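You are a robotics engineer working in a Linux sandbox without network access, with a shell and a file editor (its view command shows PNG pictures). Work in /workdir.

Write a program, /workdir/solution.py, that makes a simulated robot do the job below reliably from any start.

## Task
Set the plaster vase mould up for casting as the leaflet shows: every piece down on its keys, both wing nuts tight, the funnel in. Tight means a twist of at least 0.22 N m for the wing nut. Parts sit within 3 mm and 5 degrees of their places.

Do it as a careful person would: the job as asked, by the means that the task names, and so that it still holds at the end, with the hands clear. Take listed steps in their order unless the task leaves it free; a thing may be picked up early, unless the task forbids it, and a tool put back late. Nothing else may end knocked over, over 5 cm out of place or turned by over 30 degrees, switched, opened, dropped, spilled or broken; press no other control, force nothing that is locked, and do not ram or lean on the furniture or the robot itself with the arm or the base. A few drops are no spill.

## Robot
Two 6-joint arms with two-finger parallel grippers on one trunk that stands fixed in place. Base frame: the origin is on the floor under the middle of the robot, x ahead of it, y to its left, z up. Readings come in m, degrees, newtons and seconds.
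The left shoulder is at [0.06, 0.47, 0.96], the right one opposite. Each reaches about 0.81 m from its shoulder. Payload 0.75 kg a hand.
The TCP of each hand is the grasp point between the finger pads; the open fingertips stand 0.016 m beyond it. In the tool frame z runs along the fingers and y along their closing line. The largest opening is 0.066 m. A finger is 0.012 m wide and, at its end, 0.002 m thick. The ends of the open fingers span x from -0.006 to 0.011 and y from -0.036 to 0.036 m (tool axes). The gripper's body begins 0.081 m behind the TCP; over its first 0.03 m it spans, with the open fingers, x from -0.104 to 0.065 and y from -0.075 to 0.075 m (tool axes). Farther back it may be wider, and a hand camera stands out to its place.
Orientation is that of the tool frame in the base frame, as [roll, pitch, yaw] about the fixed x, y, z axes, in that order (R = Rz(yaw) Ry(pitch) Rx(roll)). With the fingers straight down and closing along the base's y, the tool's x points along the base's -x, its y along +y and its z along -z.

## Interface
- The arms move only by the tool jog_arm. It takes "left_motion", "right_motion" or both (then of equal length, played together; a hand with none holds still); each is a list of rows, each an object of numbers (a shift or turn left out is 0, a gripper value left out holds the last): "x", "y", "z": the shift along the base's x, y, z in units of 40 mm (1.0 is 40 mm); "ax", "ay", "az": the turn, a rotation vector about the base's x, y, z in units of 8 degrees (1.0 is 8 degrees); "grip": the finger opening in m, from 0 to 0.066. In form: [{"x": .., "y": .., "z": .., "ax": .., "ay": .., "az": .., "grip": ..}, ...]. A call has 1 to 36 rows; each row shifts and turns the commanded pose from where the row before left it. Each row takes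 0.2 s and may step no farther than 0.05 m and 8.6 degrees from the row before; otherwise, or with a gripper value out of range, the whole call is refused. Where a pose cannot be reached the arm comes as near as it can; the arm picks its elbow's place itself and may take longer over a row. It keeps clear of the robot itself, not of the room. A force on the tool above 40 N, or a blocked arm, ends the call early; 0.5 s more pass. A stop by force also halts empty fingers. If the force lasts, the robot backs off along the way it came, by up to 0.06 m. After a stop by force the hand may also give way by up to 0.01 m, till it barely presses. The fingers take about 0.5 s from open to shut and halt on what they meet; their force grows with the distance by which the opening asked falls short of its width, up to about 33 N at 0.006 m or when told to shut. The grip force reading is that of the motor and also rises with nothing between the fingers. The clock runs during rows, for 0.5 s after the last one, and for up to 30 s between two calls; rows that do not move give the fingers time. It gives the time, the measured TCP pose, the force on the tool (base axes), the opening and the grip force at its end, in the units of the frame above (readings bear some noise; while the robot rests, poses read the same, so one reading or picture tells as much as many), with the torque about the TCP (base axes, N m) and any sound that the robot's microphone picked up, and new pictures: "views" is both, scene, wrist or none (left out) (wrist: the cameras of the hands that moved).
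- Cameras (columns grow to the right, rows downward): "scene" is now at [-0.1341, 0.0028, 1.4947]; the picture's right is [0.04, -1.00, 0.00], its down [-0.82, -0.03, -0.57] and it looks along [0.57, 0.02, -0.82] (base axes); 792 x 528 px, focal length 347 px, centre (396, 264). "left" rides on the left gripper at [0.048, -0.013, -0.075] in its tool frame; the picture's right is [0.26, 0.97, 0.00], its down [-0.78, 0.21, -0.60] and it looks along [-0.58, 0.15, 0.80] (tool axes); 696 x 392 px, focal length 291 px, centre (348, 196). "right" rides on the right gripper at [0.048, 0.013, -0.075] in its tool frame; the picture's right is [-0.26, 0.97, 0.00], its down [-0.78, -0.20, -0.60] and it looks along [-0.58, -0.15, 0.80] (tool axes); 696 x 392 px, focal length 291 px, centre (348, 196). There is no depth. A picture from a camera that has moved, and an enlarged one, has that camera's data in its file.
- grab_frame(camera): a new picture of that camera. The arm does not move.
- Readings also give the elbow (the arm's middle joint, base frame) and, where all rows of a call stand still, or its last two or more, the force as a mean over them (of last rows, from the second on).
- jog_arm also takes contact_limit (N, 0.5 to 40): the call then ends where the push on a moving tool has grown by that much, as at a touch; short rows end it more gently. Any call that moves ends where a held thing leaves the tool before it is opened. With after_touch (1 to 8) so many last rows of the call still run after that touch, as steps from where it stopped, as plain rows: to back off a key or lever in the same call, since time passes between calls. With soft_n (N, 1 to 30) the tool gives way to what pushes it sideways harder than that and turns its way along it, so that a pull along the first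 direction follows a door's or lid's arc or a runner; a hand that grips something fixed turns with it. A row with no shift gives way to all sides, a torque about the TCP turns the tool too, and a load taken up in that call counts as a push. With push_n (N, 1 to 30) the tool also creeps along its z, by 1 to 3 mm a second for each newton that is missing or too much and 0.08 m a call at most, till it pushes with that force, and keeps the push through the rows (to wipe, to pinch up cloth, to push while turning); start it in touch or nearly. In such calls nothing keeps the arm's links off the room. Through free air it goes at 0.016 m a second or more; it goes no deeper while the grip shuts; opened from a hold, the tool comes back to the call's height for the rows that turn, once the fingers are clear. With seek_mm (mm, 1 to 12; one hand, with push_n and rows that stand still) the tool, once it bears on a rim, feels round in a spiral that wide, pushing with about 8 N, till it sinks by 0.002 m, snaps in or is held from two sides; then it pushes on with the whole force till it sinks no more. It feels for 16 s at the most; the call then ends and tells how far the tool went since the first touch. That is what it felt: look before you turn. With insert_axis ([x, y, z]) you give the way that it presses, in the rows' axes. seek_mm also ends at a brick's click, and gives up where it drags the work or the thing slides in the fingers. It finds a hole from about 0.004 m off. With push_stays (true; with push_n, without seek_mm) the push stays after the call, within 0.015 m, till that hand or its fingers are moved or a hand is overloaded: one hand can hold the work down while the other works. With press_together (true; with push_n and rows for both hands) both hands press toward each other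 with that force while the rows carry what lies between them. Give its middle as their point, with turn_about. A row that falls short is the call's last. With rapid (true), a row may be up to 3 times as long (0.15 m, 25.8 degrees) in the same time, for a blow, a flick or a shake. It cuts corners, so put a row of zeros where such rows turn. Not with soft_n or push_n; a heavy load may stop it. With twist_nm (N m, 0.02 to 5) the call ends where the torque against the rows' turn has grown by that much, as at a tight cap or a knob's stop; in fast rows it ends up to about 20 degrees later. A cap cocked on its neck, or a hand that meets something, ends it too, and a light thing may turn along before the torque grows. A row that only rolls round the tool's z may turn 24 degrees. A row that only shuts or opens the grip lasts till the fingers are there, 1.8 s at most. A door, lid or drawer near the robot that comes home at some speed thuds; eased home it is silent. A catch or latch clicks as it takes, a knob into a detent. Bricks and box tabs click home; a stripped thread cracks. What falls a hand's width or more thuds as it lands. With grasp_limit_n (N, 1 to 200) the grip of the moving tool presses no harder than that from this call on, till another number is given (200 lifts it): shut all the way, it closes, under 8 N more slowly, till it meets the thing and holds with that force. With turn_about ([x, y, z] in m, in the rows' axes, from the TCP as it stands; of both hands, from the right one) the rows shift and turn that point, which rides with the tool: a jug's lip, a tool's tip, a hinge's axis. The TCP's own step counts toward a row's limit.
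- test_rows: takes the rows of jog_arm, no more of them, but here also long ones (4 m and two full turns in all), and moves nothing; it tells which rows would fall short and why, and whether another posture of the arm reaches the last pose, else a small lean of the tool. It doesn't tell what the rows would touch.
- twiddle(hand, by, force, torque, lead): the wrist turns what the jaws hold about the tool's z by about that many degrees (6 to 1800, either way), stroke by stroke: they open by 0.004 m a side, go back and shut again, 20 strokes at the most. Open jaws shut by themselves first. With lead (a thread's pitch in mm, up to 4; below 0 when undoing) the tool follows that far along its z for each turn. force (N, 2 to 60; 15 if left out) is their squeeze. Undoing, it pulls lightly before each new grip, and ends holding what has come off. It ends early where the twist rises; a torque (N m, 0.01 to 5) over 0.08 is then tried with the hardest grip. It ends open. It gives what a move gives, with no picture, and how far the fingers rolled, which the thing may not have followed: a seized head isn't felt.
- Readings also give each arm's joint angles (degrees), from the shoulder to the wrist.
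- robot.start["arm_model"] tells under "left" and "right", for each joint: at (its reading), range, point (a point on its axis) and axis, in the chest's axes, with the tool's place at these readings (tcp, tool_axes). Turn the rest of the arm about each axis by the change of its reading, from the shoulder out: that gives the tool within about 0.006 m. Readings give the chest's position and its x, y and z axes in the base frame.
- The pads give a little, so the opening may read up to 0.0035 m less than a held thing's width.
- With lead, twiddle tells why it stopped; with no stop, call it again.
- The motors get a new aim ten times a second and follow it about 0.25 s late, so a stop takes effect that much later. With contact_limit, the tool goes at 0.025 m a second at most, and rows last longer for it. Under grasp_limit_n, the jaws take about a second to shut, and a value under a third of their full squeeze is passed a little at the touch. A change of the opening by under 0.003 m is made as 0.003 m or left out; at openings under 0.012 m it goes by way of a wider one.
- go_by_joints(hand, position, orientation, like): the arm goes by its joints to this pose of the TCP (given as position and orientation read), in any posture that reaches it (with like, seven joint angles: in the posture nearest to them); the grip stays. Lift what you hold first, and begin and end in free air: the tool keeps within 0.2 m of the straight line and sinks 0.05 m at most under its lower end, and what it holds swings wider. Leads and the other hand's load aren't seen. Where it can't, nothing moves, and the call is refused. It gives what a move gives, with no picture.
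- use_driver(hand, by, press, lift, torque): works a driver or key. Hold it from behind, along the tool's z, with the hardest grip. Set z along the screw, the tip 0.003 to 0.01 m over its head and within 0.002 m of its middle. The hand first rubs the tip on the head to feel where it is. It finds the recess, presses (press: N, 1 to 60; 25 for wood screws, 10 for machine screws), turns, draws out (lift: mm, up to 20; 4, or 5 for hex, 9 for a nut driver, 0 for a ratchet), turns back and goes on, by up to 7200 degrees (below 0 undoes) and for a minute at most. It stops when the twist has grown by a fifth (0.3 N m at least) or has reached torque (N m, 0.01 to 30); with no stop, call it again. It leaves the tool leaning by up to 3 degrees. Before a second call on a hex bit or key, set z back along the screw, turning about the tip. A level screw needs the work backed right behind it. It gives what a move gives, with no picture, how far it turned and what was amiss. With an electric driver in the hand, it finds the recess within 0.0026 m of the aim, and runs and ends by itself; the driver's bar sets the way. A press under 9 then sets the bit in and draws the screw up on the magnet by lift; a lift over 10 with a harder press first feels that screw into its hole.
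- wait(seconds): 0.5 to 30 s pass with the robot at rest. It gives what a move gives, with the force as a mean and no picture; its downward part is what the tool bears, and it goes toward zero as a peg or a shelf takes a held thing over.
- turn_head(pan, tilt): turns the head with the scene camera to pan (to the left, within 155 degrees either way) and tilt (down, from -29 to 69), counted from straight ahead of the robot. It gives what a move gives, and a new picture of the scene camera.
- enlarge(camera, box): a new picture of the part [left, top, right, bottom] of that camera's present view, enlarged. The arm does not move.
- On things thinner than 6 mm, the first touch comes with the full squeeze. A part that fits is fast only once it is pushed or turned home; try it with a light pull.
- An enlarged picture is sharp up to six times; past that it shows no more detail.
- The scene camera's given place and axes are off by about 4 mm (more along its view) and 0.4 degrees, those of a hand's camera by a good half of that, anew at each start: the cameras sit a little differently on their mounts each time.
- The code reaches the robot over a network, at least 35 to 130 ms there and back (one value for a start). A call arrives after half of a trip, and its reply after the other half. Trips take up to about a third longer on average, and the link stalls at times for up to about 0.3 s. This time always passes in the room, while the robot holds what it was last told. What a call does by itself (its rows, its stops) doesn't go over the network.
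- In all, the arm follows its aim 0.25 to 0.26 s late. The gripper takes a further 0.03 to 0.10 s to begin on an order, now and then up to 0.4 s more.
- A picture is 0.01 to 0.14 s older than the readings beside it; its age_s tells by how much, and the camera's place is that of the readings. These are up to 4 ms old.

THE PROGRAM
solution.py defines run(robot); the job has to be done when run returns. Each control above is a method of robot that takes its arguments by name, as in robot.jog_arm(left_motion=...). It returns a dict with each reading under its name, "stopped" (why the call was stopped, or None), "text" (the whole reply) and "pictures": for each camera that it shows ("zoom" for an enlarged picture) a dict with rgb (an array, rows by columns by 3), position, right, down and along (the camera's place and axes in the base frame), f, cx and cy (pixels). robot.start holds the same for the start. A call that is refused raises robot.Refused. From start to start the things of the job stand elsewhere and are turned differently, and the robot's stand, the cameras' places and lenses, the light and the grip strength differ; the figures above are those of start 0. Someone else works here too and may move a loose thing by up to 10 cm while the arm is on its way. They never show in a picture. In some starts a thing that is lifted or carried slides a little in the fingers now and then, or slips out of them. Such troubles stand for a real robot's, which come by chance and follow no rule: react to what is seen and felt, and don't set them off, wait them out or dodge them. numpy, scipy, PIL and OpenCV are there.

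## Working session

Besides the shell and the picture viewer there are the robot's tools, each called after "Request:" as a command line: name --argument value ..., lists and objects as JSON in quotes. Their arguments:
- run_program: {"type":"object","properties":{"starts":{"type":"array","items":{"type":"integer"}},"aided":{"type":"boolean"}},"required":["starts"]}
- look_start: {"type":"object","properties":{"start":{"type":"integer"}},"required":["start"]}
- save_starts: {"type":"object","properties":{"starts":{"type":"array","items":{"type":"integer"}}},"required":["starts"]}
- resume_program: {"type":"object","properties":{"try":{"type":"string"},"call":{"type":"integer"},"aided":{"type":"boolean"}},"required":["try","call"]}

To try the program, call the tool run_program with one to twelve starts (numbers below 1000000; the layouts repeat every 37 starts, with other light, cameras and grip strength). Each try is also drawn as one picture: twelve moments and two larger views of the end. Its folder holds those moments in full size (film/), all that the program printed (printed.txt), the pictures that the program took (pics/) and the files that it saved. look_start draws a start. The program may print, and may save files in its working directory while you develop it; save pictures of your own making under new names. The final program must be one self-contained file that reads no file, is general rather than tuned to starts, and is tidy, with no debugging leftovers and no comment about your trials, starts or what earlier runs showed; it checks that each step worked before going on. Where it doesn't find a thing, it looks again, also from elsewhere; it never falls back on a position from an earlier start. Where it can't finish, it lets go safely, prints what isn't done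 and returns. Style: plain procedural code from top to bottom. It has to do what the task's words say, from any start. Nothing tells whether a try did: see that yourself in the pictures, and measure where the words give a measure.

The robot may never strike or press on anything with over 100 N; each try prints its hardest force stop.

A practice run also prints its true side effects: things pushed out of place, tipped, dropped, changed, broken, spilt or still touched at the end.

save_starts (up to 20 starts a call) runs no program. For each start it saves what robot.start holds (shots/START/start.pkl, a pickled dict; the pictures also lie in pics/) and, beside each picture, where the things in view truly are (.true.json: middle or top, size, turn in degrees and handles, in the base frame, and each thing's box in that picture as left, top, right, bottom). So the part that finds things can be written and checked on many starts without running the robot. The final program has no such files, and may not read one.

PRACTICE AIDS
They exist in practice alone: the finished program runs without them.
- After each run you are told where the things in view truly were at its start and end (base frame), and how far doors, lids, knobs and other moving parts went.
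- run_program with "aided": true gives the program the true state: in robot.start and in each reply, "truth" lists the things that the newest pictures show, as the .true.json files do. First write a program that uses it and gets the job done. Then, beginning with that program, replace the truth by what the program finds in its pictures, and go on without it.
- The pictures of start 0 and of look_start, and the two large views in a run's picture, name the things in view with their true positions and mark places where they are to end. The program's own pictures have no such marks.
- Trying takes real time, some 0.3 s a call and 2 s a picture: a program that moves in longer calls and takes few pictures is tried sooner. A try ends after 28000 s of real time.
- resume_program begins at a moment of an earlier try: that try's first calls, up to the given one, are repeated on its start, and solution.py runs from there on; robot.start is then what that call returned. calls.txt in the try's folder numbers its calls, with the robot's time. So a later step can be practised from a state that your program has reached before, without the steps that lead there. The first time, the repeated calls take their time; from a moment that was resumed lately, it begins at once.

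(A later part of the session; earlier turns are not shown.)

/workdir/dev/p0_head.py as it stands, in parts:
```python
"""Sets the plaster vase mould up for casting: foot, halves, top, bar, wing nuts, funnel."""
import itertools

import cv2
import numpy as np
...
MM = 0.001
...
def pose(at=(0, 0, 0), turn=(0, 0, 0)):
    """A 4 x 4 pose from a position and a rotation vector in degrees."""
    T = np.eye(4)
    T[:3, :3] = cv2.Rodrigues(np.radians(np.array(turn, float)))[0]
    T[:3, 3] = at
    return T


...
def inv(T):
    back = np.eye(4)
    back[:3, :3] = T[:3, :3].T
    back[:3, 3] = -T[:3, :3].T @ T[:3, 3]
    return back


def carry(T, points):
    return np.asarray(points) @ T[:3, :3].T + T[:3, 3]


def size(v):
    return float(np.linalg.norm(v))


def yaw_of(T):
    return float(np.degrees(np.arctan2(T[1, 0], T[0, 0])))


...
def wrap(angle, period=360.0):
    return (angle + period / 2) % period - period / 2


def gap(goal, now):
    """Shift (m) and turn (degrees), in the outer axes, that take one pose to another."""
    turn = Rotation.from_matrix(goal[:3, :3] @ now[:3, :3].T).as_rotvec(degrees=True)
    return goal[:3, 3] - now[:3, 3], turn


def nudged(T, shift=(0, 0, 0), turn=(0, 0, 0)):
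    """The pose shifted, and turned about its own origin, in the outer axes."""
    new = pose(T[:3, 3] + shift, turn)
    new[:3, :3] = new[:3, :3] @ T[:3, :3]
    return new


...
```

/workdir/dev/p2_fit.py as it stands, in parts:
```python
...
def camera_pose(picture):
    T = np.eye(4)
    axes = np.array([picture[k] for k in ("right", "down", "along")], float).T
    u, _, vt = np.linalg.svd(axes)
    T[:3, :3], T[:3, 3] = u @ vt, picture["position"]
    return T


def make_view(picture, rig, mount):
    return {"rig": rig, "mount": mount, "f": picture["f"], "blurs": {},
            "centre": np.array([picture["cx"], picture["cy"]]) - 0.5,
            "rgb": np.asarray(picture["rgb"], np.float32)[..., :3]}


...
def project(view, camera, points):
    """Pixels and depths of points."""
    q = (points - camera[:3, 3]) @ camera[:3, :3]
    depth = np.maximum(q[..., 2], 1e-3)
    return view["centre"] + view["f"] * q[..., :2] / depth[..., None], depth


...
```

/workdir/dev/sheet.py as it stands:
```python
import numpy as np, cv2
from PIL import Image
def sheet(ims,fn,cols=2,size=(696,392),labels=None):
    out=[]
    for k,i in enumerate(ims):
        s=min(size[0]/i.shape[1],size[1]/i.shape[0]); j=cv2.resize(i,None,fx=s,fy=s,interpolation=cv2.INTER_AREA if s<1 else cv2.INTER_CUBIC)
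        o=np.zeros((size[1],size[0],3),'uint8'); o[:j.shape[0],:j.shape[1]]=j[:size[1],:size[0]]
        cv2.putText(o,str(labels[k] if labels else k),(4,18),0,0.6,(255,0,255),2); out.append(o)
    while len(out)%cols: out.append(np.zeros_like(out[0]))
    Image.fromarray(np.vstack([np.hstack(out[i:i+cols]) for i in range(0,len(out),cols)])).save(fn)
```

View /tmp/lay.png

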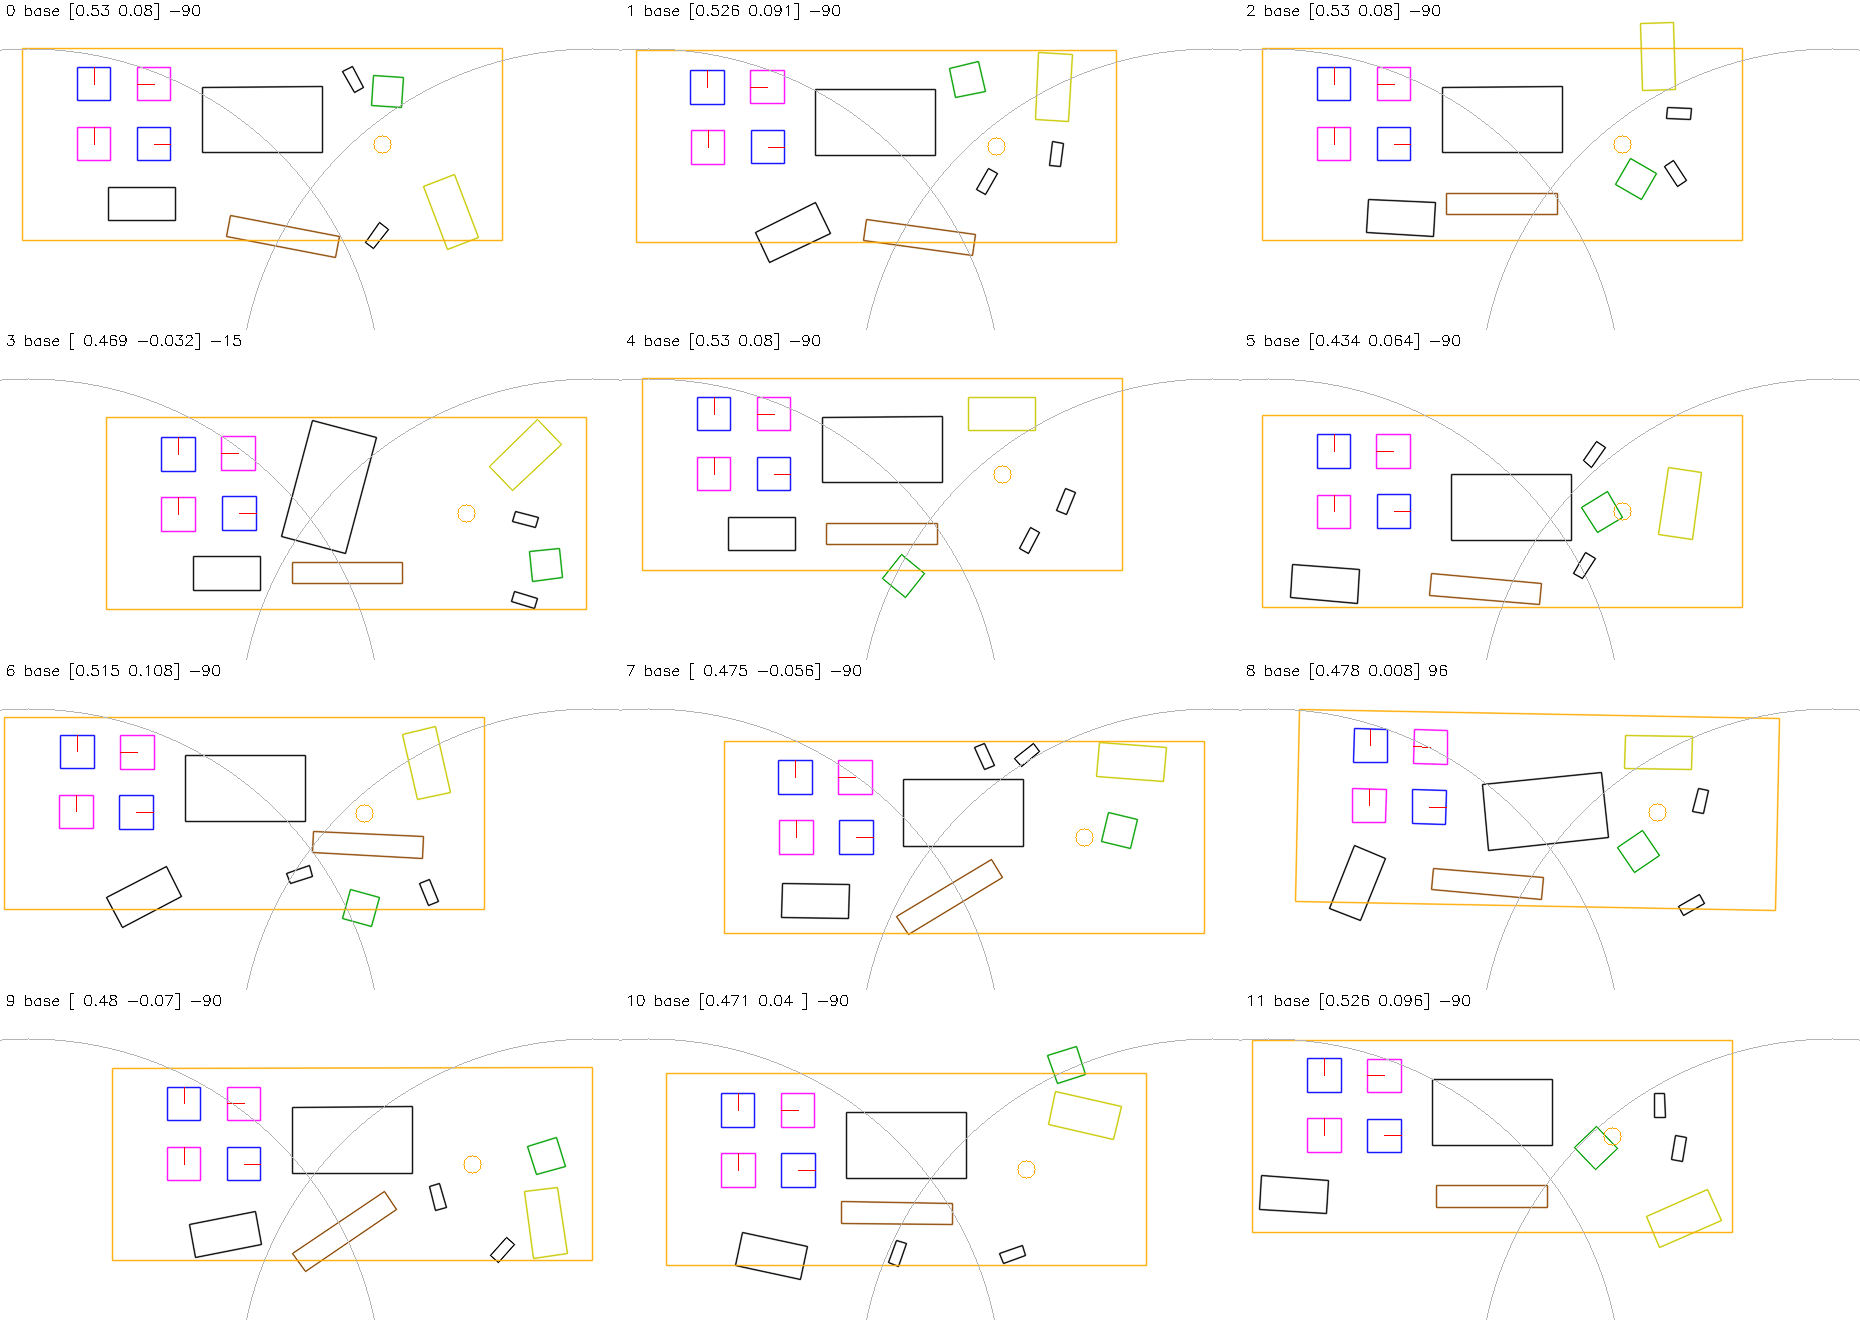

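```bash
cd /workdir/dev; python3 - <<'E'
s=open('p0_head.py').read()
s=s.replace("import itertools\n","import itertools\nfrom types import SimpleNamespace\n")
open('p0_head.py','w').write(s)
E
cat > p3_arm.py <<'E'


# ---------------------------------------------------------------- the arms' kinematics

JOINTS = [0, 1, 3, 4, 5, 6]
PLAY = np.array([0.26, 0.7, 0.55, 0.05, 0.25, 0.1])  # degrees of aim that friction swallows
WIDE = 0.066


def read_pose(reply, hand):
    T = pose(reply[hand + "_position"])
    T[:3, :3] = Rotation.from_euler("xyz", reply[hand + "_orientation"], degrees=True).as_matrix()
    return T


def new_arm(start, hand):
    """An arm's geometry, from the robot's own model, and what is known of its state."""
    model, chest = start["arm_model"][hand], np.array(start["chest position"])
    points, read = np.array(model["point"])[JOINTS] + chest, read_pose(start, hand)
    tool = pose(model["tcp"] + chest)
    tool[:3, :3] = Rotation.from_matrix(np.array(model["tool_axes"]).T).as_matrix()
    at = np.array(model["at"])[JOINTS]
    return SimpleNamespace(
        name=hand, side=1 if hand == "left" else -1, points=points, tool=tool, at=at,
        axes=np.array(model["axis"])[JOINTS], limits=np.array(model["range"])[JOINTS],
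        shoulder=points[1], hand_length=size(tool[:3, 3] - points[4]),
        reach=size(points[2] - points[1]) + size(points[4] - points[2]),
        mount=inv(read) @ camera_pose(start["pictures"][hand]), lens=start["pictures"][hand],
        read=read, aim=read, angles=at, width=start[hand + "_width"], bias=np.zeros(6),
        error=(np.zeros(3), np.zeros(3)), held=None, grasp=None, calibrated=False)


def forward(arm, angles):
    """The tool's pose at these joint angles, and its shift (m) and turn for a degree of each."""
    T, axes, points = np.eye(4), [], []
    for point, axis, change in zip(arm.points, arm.axes, angles - arm.at):
        axes.append(T[:3, :3] @ axis)
        points.append(carry(T, point))
        joint = pose(point, axis * change)
        joint[:3, 3] -= joint[:3, :3] @ point
        T = T @ joint
    T = T @ arm.tool
    return T, np.c_[np.radians(np.cross(axes, T[:3, 3] - np.array(points))), axes].T


def solve_joints(arm, goal, angles):
    for _ in range(15):
        T, J = forward(arm, angles)
        step = np.linalg.lstsq(J, np.concatenate(gap(goal, T)), rcond=1e-7)[0]
        angles = angles + step * min(1.0, 25 / (np.abs(step).max() + 1e-9))
        if np.abs(step).max() < 1e-2:
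            break
    return angles


def wrist_of(arm, T):
    """From the shoulder to the wrist, for this pose of the tool."""
    return T[:3, 3] - arm.hand_length * T[:3, 2] - arm.shoulder


def spare_reach(arm, T):
    return arm.reach - size(wrist_of(arm, T))


def posture(arm, T):
    """The elbow-up joint angles for a pose of the tool."""
    wrist = wrist_of(arm, T)
    azimuth = np.degrees(np.arctan2(wrist[1], wrist[0]))
    roll = arm.side * wrap(yaw_of(T) - 180 - azimuth)
    angles = solve_joints(arm, T, np.array([-arm.side * azimuth, 25, 85, 0, 65, roll]))
    angles[5] = wrap(angles[5])
    return angles


def upright(at, yaw, lean=0.0):
    """A pose of the tool with its fingers down; a lean takes the wrist toward the camera's side."""
    return pose(at, (0, 0, yaw)) @ pose(turn=(0, 180 - lean, 0))


def true_pose(arm):
    return nudged(arm.read, *arm.error)


def as_read(arm, T):
    return nudged(T, -arm.error[0], -arm.error[1])


# ---------------------------------------------------------------- moving

def note(job, reply):
    """Takes in a reply's readings. After a stop the robot aims at where the tool is."""
    job.reply = reply
    for arm in job.arms:
        arm.read, arm.width = read_pose(reply, arm.name), reply[arm.name + "_width"]
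        arm.angles = solve_joints(arm, arm.read, np.array(reply[arm.name + "_joint angles"])[JOINTS])
    return reply


def row(goal, now):
    shift, turn = gap(goal, now)
    return dict(zip(("x", "y", "z", "ax", "ay", "az"), np.r_[shift / 0.04, turn / 8].tolist()))


def jog(job, plans, **options):
    """Plays (arm, aims, grip) plans together; tells whether all of it ran."""
    for first in range(0, len(plans[0][1]), 36):
        motions = {}
        for arm, aims, grip in plans:
            rows = motions[arm.name + "_motion"] = []
            for aim in aims[first:first + 36]:
                rows.append(row(aim, arm.aim) | ({} if grip is None else {"grip": float(grip)}))
                arm.aim = aim
        reply = note(job, job.robot.jog_arm(views="none", **motions, **options))
        if reply["stopped"] or "out of reach" in reply["text"]:
            for arm, _, _ in plans:
                arm.aim = arm.read
            return False
    return True


def led_aims(arm, path, rest):
    """Aims for a path of joint angles that lead each joint by its play, and let go of it at the end."""
    aims, last, way = [], arm.angles, np.zeros(6)
    for angles in path:
        moves = np.abs(angles - last) > 0.03
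        way, last = np.where(moves, np.sign(angles - last), way), np.where(moves, angles, last)
        aims.append(forward(arm, angles + arm.bias + way * PLAY)[0])
    return aims + aims[-1:] * rest + [forward(arm, path[-1] + arm.bias)[0]]


def follow(job, paths, free=True, rest=2):
    """Moves (arm, joint path) pairs together. In free air the miss at the end is learned."""
    ran = jog(job, [(arm, led_aims(arm, path, rest), None) for arm, path in paths])
    if ran and free:
        for arm, path in paths:
            arm.bias = arm.bias + 0.8 * np.clip(path[-1] - arm.angles, -1, 1)
    return ran


def eased(count):
    """Shares of a way, from rest to rest, that take no step longer than one in count."""
    steps = np.minimum(np.minimum(np.arange(1, count + 4), np.arange(count + 3, 0, -1)), 3)
    return np.cumsum(steps) / steps.sum() if count > 1 else np.ones(1)


def straight(arm, angles, goal, step=0.015):
    """The joint path from these angles along a straight line to a pose, as the arm reads it."""
    start, path = forward(arm, angles)[0], []
    shift, turn = gap(goal, start)
    for share in eased(int(max(size(shift) / step, size(turn) / 3)) + 1):
        angles = solve_joints(arm, nudged(start, share * shift, share * turn), angles)
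        path.append(angles)
    return path


def swept(arm, angles, goal):
    """The joint path on which all joints turn evenly from these angles to those."""
    shares = np.linspace(0, 1, 6)[:, None]
    stations = [forward(arm, between)[0] for between in angles + shares * (goal - angles)]
    gaps = [gap(b, a) for a, b in zip(stations, stations[1:])]
    count = int(5 * max(max(size(shift) / 0.025, size(turn) / 5) for shift, turn in gaps)) + 1
    return list(angles + eased(count)[:, None] * (goal - angles))
E
cat > build.py <<'E'
"""build.py [extra files]: concatenates the parts into solution.py"""
import glob,sys
parts=sorted(glob.glob('/workdir/dev/p[0-9]_*.py'))
src=''.join(open(f).read() for f in parts+['/workdir/dev/'+a for a in sys.argv[1:]])
open('/workdir/solution.py','w').write(src); compile(src,'solution.py','exec'); print(len(src.splitlines()),'lines')
E
cat > x_data.py <<'E'


def run(robot):
    import pickle
    job=SimpleNamespace(robot=robot,arms=[new_arm(robot.start,h) for h in('left','right')])
    note(job,robot.start)
    for arm in job.arms:
        print(arm.name,'model gap',[g.round(4) for g in gap(arm.read,forward(arm,arm.at)[0])],arm.reach,arm.hand_length)
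        T=upright((0.3,0.45*arm.side,1.0),0)
        follow(job,[(arm,swept(arm,arm.angles,posture(arm,T)))])
        print('park',[g.round(4) for g in gap(arm.read,T)],arm.bias.round(2))
        r=note(job,robot.go_by_joints(hand=arm.name,position=T[:3,3].tolist(),orientation=Rotation.from_matrix(T[:3,:3]).as_euler('xyz',degrees=True).tolist()))
        arm.aim=T; arm.bias=np.zeros(6)
        print('gbj',[g.round(4) for g in gap(arm.read,T)],(arm.angles-posture(arm,T)).round(2),r['time_s'],r['text'][:150].replace('\n','|'))
    r=robot.turn_head(pan=0,tilt=52); pic=r['pictures']['scene']; things=r['truth']
    things=things['things'] if isinstance(things,dict) else things
    view=make_view(pic,'head',np.eye(4)); cam=camera_pose(pic); out={'full':pic,'tiles':[],'zooms':{},'things':things}
    def zoom(points,least=132):
        px=project(view,cam,np.array(points))[0]; c=(px.min(0)+px.max(0))/2; w=max(np.ptp(px[:,0]),1.5*np.ptp(px[:,1]),least)
        b=[int(c[0]-w/2),int(c[1]-w/3),int(c[0]+w/2),int(c[1]+w/3)]
        return robot.enlarge(camera='scene',box=b)['pictures']['zoom']
    for y in(.28,0,-.28): out['tiles'].append(zoom(box((.25,.72),(y-.25,y+.25),(.76,))))
    for k,t in enumerate(things):
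        if 'board' in t['name'] or 'leaflet' in t['name']: continue
        out['zooms'][k]=zoom([t['centre']])
    pickle.dump(out,open('survey.pkl','wb'))
    rng=np.random.default_rng(int(robot.start['left_position'][0]*1e4)); log=[]
    for arm in job.arms:
        for at,yaw in(((.42,.06*arm.side,.96),90*arm.side*-1),((.36,.25*arm.side,.88),30)):
            T=upright(at,yaw)
            if spare_reach(arm,T)<.01: T=upright((.38,.09*arm.side,.96),yaw)
            path=swept(arm,arm.angles,posture(arm,T)); follow(job,[(arm,path)])
            print(arm.name,'far',(gap(arm.read,T)[0]/MM).round(1),gap(arm.read,T)[1].round(1),arm.bias.round(2))
            for k in range(5):
                G=nudged(T,rng.normal(0,[3,3,3,1,1][k],3)*MM,rng.normal(0,[1,1,1,.2,.2][k],3)) if k else T
                for again in range(2):
                    before,bias=arm.angles,arm.bias; path=straight(arm,arm.angles,G); follow(job,[(arm,path)])
                    log.append((arm.name,before,path[-1],arm.angles,bias))
                    print('  ',k,again,(gap(arm.read,G)[0]/MM).round(1),gap(arm.read,G)[1].round(1),'want',(path[-1]-before).round(2),'miss',(path[-1]-arm.angles).round(2))
            a=arm.angles; note(job,robot.wait(seconds=5)); print('creep',(arm.angles-a).round(2))
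        follow(job,[(arm,swept(arm,arm.angles,posture(arm,upright((0.3,0.45*arm.side,1.0),0))))])
    pickle.dump(log,open('servo.pkl','wb'))
E
python3 - <<'E'
exec(open('/workdir/dev/tools.py').read())
s=pickle.load(open('/workdir/shots/0/start.pkl','rb'))
for h in('left','right'):
    arm=new_arm(s,h); print(gap(arm.read,forward(arm,arm.at)[0]), posture(arm,arm.read), arm.at)
    T=upright((.4,.1*arm.side,.85),0,20); print(T, posture(arm,T))
    t=time.time(); p=swept(arm,arm.angles,posture(arm,T)); print(len(p),time.time()-t)
E
python3 build.py x_data.py
```

```text
(array([ 0.0001, -0.0003,  0.    ]), array([ 0.0363, -0.0059, -0.0326])) [42.4949 14.8278 82.8918 -0.0109 83.3006 42.2464] [42.46 14.76 82.99  0.02 83.25 42.24]
[[-0.9397  0.      0.342   0.4   ]
 [ 0.      1.      0.      0.1   ]
 [-0.342   0.     -0.9397  0.85  ]
 [ 0.      0.      0.      1.    ]] [ 53.7206  29.851   90.762  -21.2803  49.2684  66.2305]
11 0.002065420150756836
(array([-0.0001, -0.0001,  0.    ]), array([ 0.0272, -0.0427, -0.0233])) [60.0162 10.8574 71.6663 -0.013  98.4013 59.7666] [60.   10.92 71.58  0.01 98.47 59.73]
[[-0.9397  0.      0.342   0.4   ]
 [ 0.      1.      0.     -0.1   ]
 [-0.342   0.     -0.9397  0.85  ]
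 [ 0.      0.      0.      1.    ]] [ 53.6896  29.8452  90.8017 -21.2876  49.2425  66.2128]
16 0.0023381710052490234
625 lines
```

Request:
run_program --starts '[0,1,2,3,4,5,6,7,8,9,10,11]' --aided true

```text
start 0: the program ran to its end; ended at 124 s after 69 calls; force stops 0; side effects: none; picture: runs/006_start0/film.png
truly, at the start (base frame, m): mould clamp base middle [0.53, 0.08, 0.834], turned -90.0 degrees; white mould foot middle [0.39, 0.28, 0.772], turned -90.0 degrees; blue mould half middle [0.49, 0.26, 0.781], turned -90.0 degrees; blue mould half middle [0.59, 0.36, 0.781], turned 0.0 degrees; pink mould half middle [0.59, 0.26, 0.781], turned 90.0 degrees; pink mould half middle [0.49, 0.36, 0.781], turned 0.0 degrees; yellow mould top middle [0.377, -0.235, 0.768], turned -159.0 degrees; wooden clamp bar middle [0.336, 0.045, 0.766], turned -101.0 degrees; green slip funnel middle [0.578, -0.129, 0.786], turned -4.0 degrees; wing nut middle [0.598, -0.072, 0.77], turned 29.0 degrees; wing nut middle [0.337, -0.111, 0.77], turned -37.0 degrees; mould ware board middle [0.49, 0.08, 0.763], turned -90.0 degrees; mould leaflet middle [0.759, 0.063, 0.883], turned -90.0 degrees
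truly, at the end (base frame, m): mould clamp base middle [0.53, 0.08, 0.834], turned -90.0 degrees; white mould foot middle [0.39, 0.28, 0.772], turned -90.0 degrees; blue mould half middle [0.49, 0.26, 0.781], turned -90.0 degrees; blue mould half middle [0.59, 0.36, 0.781], turned 0.0 degrees; pink mould half middle [0.59, 0.26, 0.781], turned 90.0 degrees; pink mould half middle [0.49, 0.36, 0.781], turned 0.0 degrees; yellow mould top middle [0.377, -0.235, 0.768], turned -159.0 degrees; wooden clamp bar middle [0.336, 0.045, 0.766], turned -101.0 degrees; green slip funnel middle [0.578, -0.129, 0.786], turned -4.0 degrees; wing nut middle [0.598, -0.072, 0.77], turned 29.0 degrees; wing nut middle [0.337, -0.111, 0.77], turned -37.0 degrees
02  0.43  0.08] miss [-0.2   0.17 -0.27 -0.    0.1  -0.  ]
   1 0 [ 2.2 -1.1  1.9] [ 0.2 -0.2 -0.2] want [-0.13  2.14 -4.4   0.87  4.2   0.86] miss [0.24 0.09 0.21 0.02 0.01 0.02]
   1 1 [-2.3  0.5 -1.4] [-0.3  0.3  0.3] want [0.24 0.09 0.21 0.02 0.01 0.02] miss [-0.2  -0.06 -0.17 -0.03 -0.17  0.06]
   2 0 [ 1.5 -1.3 -2.8] [-0.2  0.1 -0.2] want [-0.31 -3.52  6.44 -0.96 -5.79 -1.44] miss [ 0.17 -0.26 -0.06  0.09  0.07 -0.03]
   2 1 [-1.2  0.7  1.3] [ 0.1 -0.1  0.1] want [ 0.17 -0.26 -0.06  0.09  0.07 -0.03] miss [-0.16  0.18 -0.07  0.04  0.   -0.07]
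   3 0 [ 1.3 -2.1  3.6] [ 0.1  0.3 -0.2] want [-0.13  1.16 -1.47  0.3   0.79  0.51] miss [ 0.33  0.01  0.66 -0.23 -0.8   0.15]
   3 1 [-1.2  2.8  0.5] [ 0.5 -0.1  0.1] want [ 0.33  0.01  0.66 -0.23 -0.8   0.15] miss [-0.22  0.05 -0.   -0.19  0.39 -0.09]
   4 0 [ 1.4 -1.9  1.4] [-0.1 -0.2 -0.1] want [-0.06  0.55 -0.62 -0.57  0.82  0.05] miss [ 0.19  0.23 -0.15  0.17 -0.01  0.14]
   4 1 [-1.3  1.4 -1.3] [-0.2  0.   0.1] want [ 0.19  0.23 -0.15  0.17 -0.01  0.14] miss [-0.22 -0.21  0.13  0.08 -0.06 -0.08]
creep [-0.02  0.07 -0.21 -0.    0.14 -0.02]
right far [ 0.6 -0.6  0.7] [ 0.3 -0.1  0. ] [ 0.15 -0.98 -0.34 -0.08 -0.07  0.28]
   0 0 [-0.2  0.6  0.8] [ 0.2 -0.2 -0.1] want [ 0.22  0.17 -0.1  -0.21  0.14  0.34] miss [-0.06  0.22 -0.15 -0.08  0.23 -0.11]
   0 1 [ 0.7 -0.4 -0.4] [-0.2  0.1 -0.1] want [-0.06  0.22 -0.15 -0.08  0.23 -0.11] miss [ 0.07 -0.21  0.22  0.09 -0.22 -0.08]
   1 0 [-1.   0.9 -0.1] [-0.1 -0.1  0.2] want [ 0.17 -0.89  2.03  1.02 -1.85 -1.07] miss [-0.28  0.07 -0.12  0.15  0.12 -0.13]
   1 1 [ 1.  -0.8  0.1] [-0.2  0.1 -0.3] want [-0.28  0.07 -0.12  0.15  0.12 -0.13] miss [ 0.13 -0.11  0.19  0.13 -0.21 -0.21]
   2 0 [ 0.  -0.6  0.9] [ 0.2 -0.  -0.1] want [-0.66  0.9  -3.12  0.76  4.46 -0.64] miss [ 0.14  0.2  -0.09 -0.14 -0.01  0.15]
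   2 1 [-1.4  1.5  0.4] [0.  0.  0.3] want [ 0.14  0.2  -0.09 -0.14 -0.01  0.15] miss [-0.29  0.07 -0.01 -0.03 -0.07  0.06]
   3 0 [-0.6  0.7 -1. ] [ 0.1 -0.1 -0.1] want [ 0.58 -0.35  1.47 -1.38 -3.    1.64] miss [-0.14 -0.01 -0.2  -0.01  0.35 -0.24]
   3 1 [ 2.4 -1.1  1.4] [ 0.  -0.2 -0.3] want [-0.14 -0.01 -0.2  -0.01  0.35 -0.24] miss [ 0.3   0.06  0.23  0.12 -0.07 -0.07]
   4 0 [-0.7 -1.7 -1.9] [-0.1  0.2  0.1] want [-0.29  0.04  0.29  0.21 -0.05 -0.84] miss [ 0.13 -0.06 -0.33  0.03  0.18  0.18]
   4 1 [-1.2  2.2  1.9] [ 0.1 -0.1  0.1] want [ 0.13 -0.06 -0.33  0.03  0.18  0.18] miss [-0.37  0.25  0.07 -0.04 -0.12 -0.28]
creep [-0.04  0.    0.06  0.   -0.07 -0.04]

start 1: the program ran to its end; ended at 122 s after 69 calls; force stops 0; side effects: none; picture: runs/006_start1/film.png
truly, at the start (base frame, m): mould clamp base middle [0.526, 0.091, 0.834], turned -90.0 degrees; white mould foot middle [0.342, 0.229, 0.772], turned -64.0 degrees; blue mould half middle [0.485, 0.27, 0.781], turned -90.0 degrees; blue mould half middle [0.584, 0.371, 0.781], turned 0.0 degrees; pink mould half middle [0.585, 0.271, 0.781], turned 90.0 degrees; pink mould half middle [0.484, 0.37, 0.781], turned 0.0 degrees; yellow mould top middle [0.585, -0.206, 0.768], turned -3.0 degrees; wooden clamp bar middle [0.334, 0.017, 0.766], turned -98.0 degrees; green slip funnel middle [0.597, -0.062, 0.786], turned -77.0 degrees; wing nut middle [0.427, -0.095, 0.77], turned 151.0 degrees; wing nut middle [0.473, -0.211, 0.77], turned -8.0 degrees; mould ware board middle [0.486, 0.09, 0.763], turned -90.0 degrees
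truly, at the end (base frame, m): mould clamp base middle [0.526, 0.091, 0.834], turned -90.0 degrees; white mould foot middle [0.342, 0.229, 0.772], turned -64.0 degrees; blue mould half middle [0.485, 0.27, 0.781], turned -90.0 degrees; blue mould half middle [0.584, 0.371, 0.781], turned 0.0 degrees; pink mould half middle [0.585, 0.271, 0.781], turned 90.0 degrees; pink mould half middle [0.484, 0.37, 0.781], turned 0.0 degrees; yellow mould top middle [0.585, -0.206, 0.768], turned -3.0 degrees; wooden clamp bar middle [0.334, 0.017, 0.766], turned -98.0 degrees; green slip funnel middle [0.597, -0.062, 0.786], turned -77.0 degrees; wing nut middle [0.427, -0.095, 0.77], turned 151.0 degrees; wing nut middle [0.473, -0.211, 0.77], turned -8.0 degrees
04  0.8   0.1 ] miss [-0.2  -0.55  0.44 -0.02 -0.18 -0.3 ]
   1 0 [-0.  -0.7 -0.8] [-0.2  0.2  0.2] want [ 0.17 -2.47  4.08 -0.92 -2.47 -0.7 ] miss [ 0.03 -0.13  0.07  0.04 -0.22  0.19]
   1 1 [ 0.5  0.  -0.7] [-0.   0.1  0.2] want [ 0.03 -0.13  0.07  0.04 -0.22  0.19] miss [ 0.04 -0.16  0.15 -0.02 -0.05  0.2 ]
   2 0 [ 2.6 -1.9  5.9] [ 0.2 -0.4 -0.5] want [-1.16  3.4  -6.57  2.08  3.9  -0.54] miss [ 0.28  0.29  0.59  0.15 -0.41 -0.22]
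   2 1 [-2.6  0.7 -3. ] [-0.2  0.2  0.2] want [ 0.28  0.29  0.59  0.15 -0.41 -0.22] miss [-0.24  0.24 -1.01 -0.02  0.55 -0.03]
   3 0 [-0.7  0.6 -2.4] [-0.1  0.2  0.2] want [ 0.64 -0.64  0.64 -1.4  -0.16  1.02] miss [-0.05 -0.21 -0.07 -0.13  0.07  0.12]
   3 1 [ 1.1 -1.  -2.6] [-0.1  0.1 -0.1] want [-0.05 -0.21 -0.07 -0.13  0.07  0.12] miss [ 0.18 -0.12 -0.28 -0.06  0.25  0.05]
   4 0 [ 0.5 -0.8  3.2] [-0.2 -0.2 -0.2] want [-0.11 -0.65  0.7   0.41 -0.61 -0.29] miss [-0.01  0.03  0.57  0.3  -0.58 -0.21]
   4 1 [ 0.5 -0.1 -0.6] [ 0.  -0.1 -0. ] want [-0.01  0.03  0.57  0.3  -0.58 -0.21] miss [ 0.01  0.03 -0.17  0.1   0.23  0.01]
creep [ 0.03 -0.11  0.16 -0.01 -0.2   0.03]
right far [2.  2.8 4.9] [ 0.6 -0.5  0.2] [ 0.01 -1.1  -0.34  0.01  0.01  0.09]
   0 0 [-0.2 -0.8  0.5] [-0.   0.1 -0.1] want [-0.05  0.38  0.55 -0.26 -0.2   0.3 ] miss [ 0.09  0.1  -0.03 -0.01 -0.17 -0.01]
   0 1 [-0.8  1.3  0.6] [ 0.1 -0.   0.3] want [ 0.09  0.1  -0.03 -0.01 -0.17 -0.01] miss [-0.19  0.1  -0.01 -0.11  0.02  0.17]
   1 0 [ 0.3 -0.  -0.4] [ 0.1 -0.2 -0.4] want [-0.26 -0.97  2.04 -0.02 -2.86 -0.15] miss [ 0.03  0.04 -0.15  0.01  0.33 -0.36]
   1 1 [0.  0.6 1.2] [-0.1  0.   0. ] want [ 0.03  0.04 -0.15  0.01  0.33 -0.36] miss [-0.1   0.02  0.25  0.08 -0.36 -0.13]
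   2 0 [ 0.2 -1.5 -0.3] [-0.   0.1 -0.1] want [-0.32  1.38 -2.77  1.68  3.72 -2.46] miss [ 0.21  0.05 -0.14 -0.01  0.    0.14]
   2 1 [-0.7  1.5 -0.3] [ 0.  -0.   0.2] want [ 0.21  0.05 -0.14 -0.01  0.    0.14] miss [-0.25 -0.06  0.03 -0.    0.05 -0.02]
   3 0 [-0.3 -0.7 -0.4] [-0.  -0.   0.1] want [ 0.29 -0.41  1.17 -1.8  -1.41  2.88] miss [ 0.04  0.09 -0.21  0.03  0.16  0.17]
   3 1 [1.3 0.9 0.5] [0.  0.1 0. ] want [ 0.04  0.09 -0.21  0.03  0.16  0.17] miss [ 0.05 -0.23  0.46 -0.1  -0.28  0.15]
   4 0 [-1.4 -1.5 -0.6] [ 0.   0.  -0.3] want [ 0.07 -0.15  0.39 -0.15 -0.24  0.22] miss [ 0.07  0.25 -0.49 -0.03  0.23 -0.24]
   4 1 [0.5 0.4 0.8] [-0.1 -0.  -0. ] want [ 0.07  0.25 -0.49 -0.03  0.23 -0.24] miss [-0.04 -0.04  0.25  0.08 -0.23 -0.12]
creep [-0.   -0.06  0.05 -0.01 -0.08  0.  ]

start 2: the program ran to its end; ended at 123 s after 69 calls; force stops 0; side effects: none; picture: runs/006_start2/film.png
truly, at the start (base frame, m): mould clamp base middle [0.53, 0.08, 0.834], turned -90.0 degrees; white mould foot middle [0.367, 0.248, 0.772], turned 87.0 degrees; blue mould half middle [0.49, 0.26, 0.781], turned -90.0 degrees; blue mould half middle [0.59, 0.36, 0.781], turned 0.0 degrees; pink mould half middle [0.59, 0.26, 0.781], turned 90.0 degrees; pink mould half middle [0.49, 0.36, 0.781], turned 0.0 degrees; yellow mould top middle [0.636, -0.18, 0.768], turned -178.0 degrees; wooden clamp bar middle [0.39, 0.08, 0.766], turned -90.0 degrees; green slip funnel middle [0.432, -0.143, 0.786], turned 60.0 degrees; wing nut middle [0.541, -0.215, 0.77], turned 87.0 degrees; wing nut middle [0.441, -0.209, 0.77], turned -148.0 degrees; mould ware board middle [0.49, 0.08, 0.763], turned -90.0 degrees
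truly, at the end (base frame, m): mould clamp base middle [0.53, 0.08, 0.834], turned -90.0 degrees; white mould foot middle [0.367, 0.248, 0.772], turned 87.0 degrees; blue mould half middle [0.49, 0.26, 0.781], turned -90.0 degrees; blue mould half middle [0.59, 0.36, 0.781], turned 0.0 degrees; pink mould half middle [0.59, 0.26, 0.781], turned 90.0 degrees; pink mould half middle [0.49, 0.36, 0.781], turned 0.0 degrees; yellow mould top middle [0.636, -0.18, 0.768], turned -178.0 degrees; wooden clamp bar middle [0.39, 0.08, 0.766], turned -90.0 degrees; green slip funnel middle [0.432, -0.143, 0.786], turned 60.0 degrees; wing nut middle [0.541, -0.215, 0.77], turned 87.0 degrees; wing nut middle [0.441, -0.209, 0.77], turned -148.0 degrees
-0.13  0.04] miss [-0.04 -0.5  -0.4   0.02  0.11 -0.14]
   1 0 [-0.1  1.3  5.6] [ 0.5 -0.4  0.2] want [ 0.46  1.06 -3.96 -1.53  3.19  1.43] miss [-0.09  0.28  0.58 -0.01 -0.22  0.07]
   1 1 [ 1.9 -1.3 -0.9] [-0.1  0.1 -0.2] want [-0.09  0.28  0.58 -0.01 -0.22  0.07] miss [ 0.25 -0.27  0.33 -0.02 -0.2   0.1 ]
   2 0 [-0.4  0.9 -4.7] [-0.2  0.1 -0.1] want [-0.11 -1.12  2.3   0.65 -0.72 -0.74] miss [-0.1  -0.27 -0.42  0.03  0.5  -0.24]
   2 1 [ 0.1 -0.4 -2.1] [-0.2  0.2  0.1] want [-0.1  -0.27 -0.42  0.03  0.5  -0.24] miss [ 0.05 -0.18 -0.09 -0.03  0.02  0.11]
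   3 0 [-0.2  0.  -0.1] [-0.  -0.3 -0.1] want [-0.26 -0.11  0.51  1.06 -2.17 -0.82] miss [-0.1   0.22 -0.41  0.21  0.33 -0.23]
   3 1 [ 0.3 -0.4  6.2] [ 0.3 -0.1  0.1] want [-0.1   0.22 -0.41  0.21  0.33 -0.23] miss [ 0.07  0.24  0.75 -0.06 -0.7   0.12]
   4 0 [-1.4  1.  -5. ] [-0.2  0.5  0.1] want [ 0.25 -0.47  1.49 -0.27 -1.11  0.26] miss [-0.1  -0.38 -0.26 -0.22  0.19  0.02]
   4 1 [ 0.7 -0.2 -1.5] [ 0.2 -0.1 -0.1] want [-0.1  -0.38 -0.26 -0.22  0.19  0.02] miss [ 0.08  0.22 -0.69 -0.03  0.72  0.01]
creep [ 0.02 -0.19  0.27 -0.08 -0.15  0.02]
right far [1.5 1.9 6. ] [ 0.4 -0.6  0.3] [ 0.   -0.94 -0.61 -0.15  0.21  0.08]
   0 0 [ 0.2 -1.   0.2] [-0.1  0.   0.1] want [-0.09  0.62  0.44 -0.03 -0.35  0.23] miss [ 0.09  0.03  0.    0.11 -0.14  0.14]
   0 1 [-0.4  1.   0.4] [-0.1 -0.1  0.1] want [ 0.09  0.03  0.    0.11 -0.14  0.14] miss [-0.21 -0.01  0.1   0.12 -0.11 -0.18]
   1 0 [ 1.1 -1.3  1.4] [ 0.1  0.1 -0.5] want [-1.47  0.05 -0.85  1.4   1.14 -2.76] miss [ 0.33  0.09  0.19 -0.15 -0.33 -0.06]
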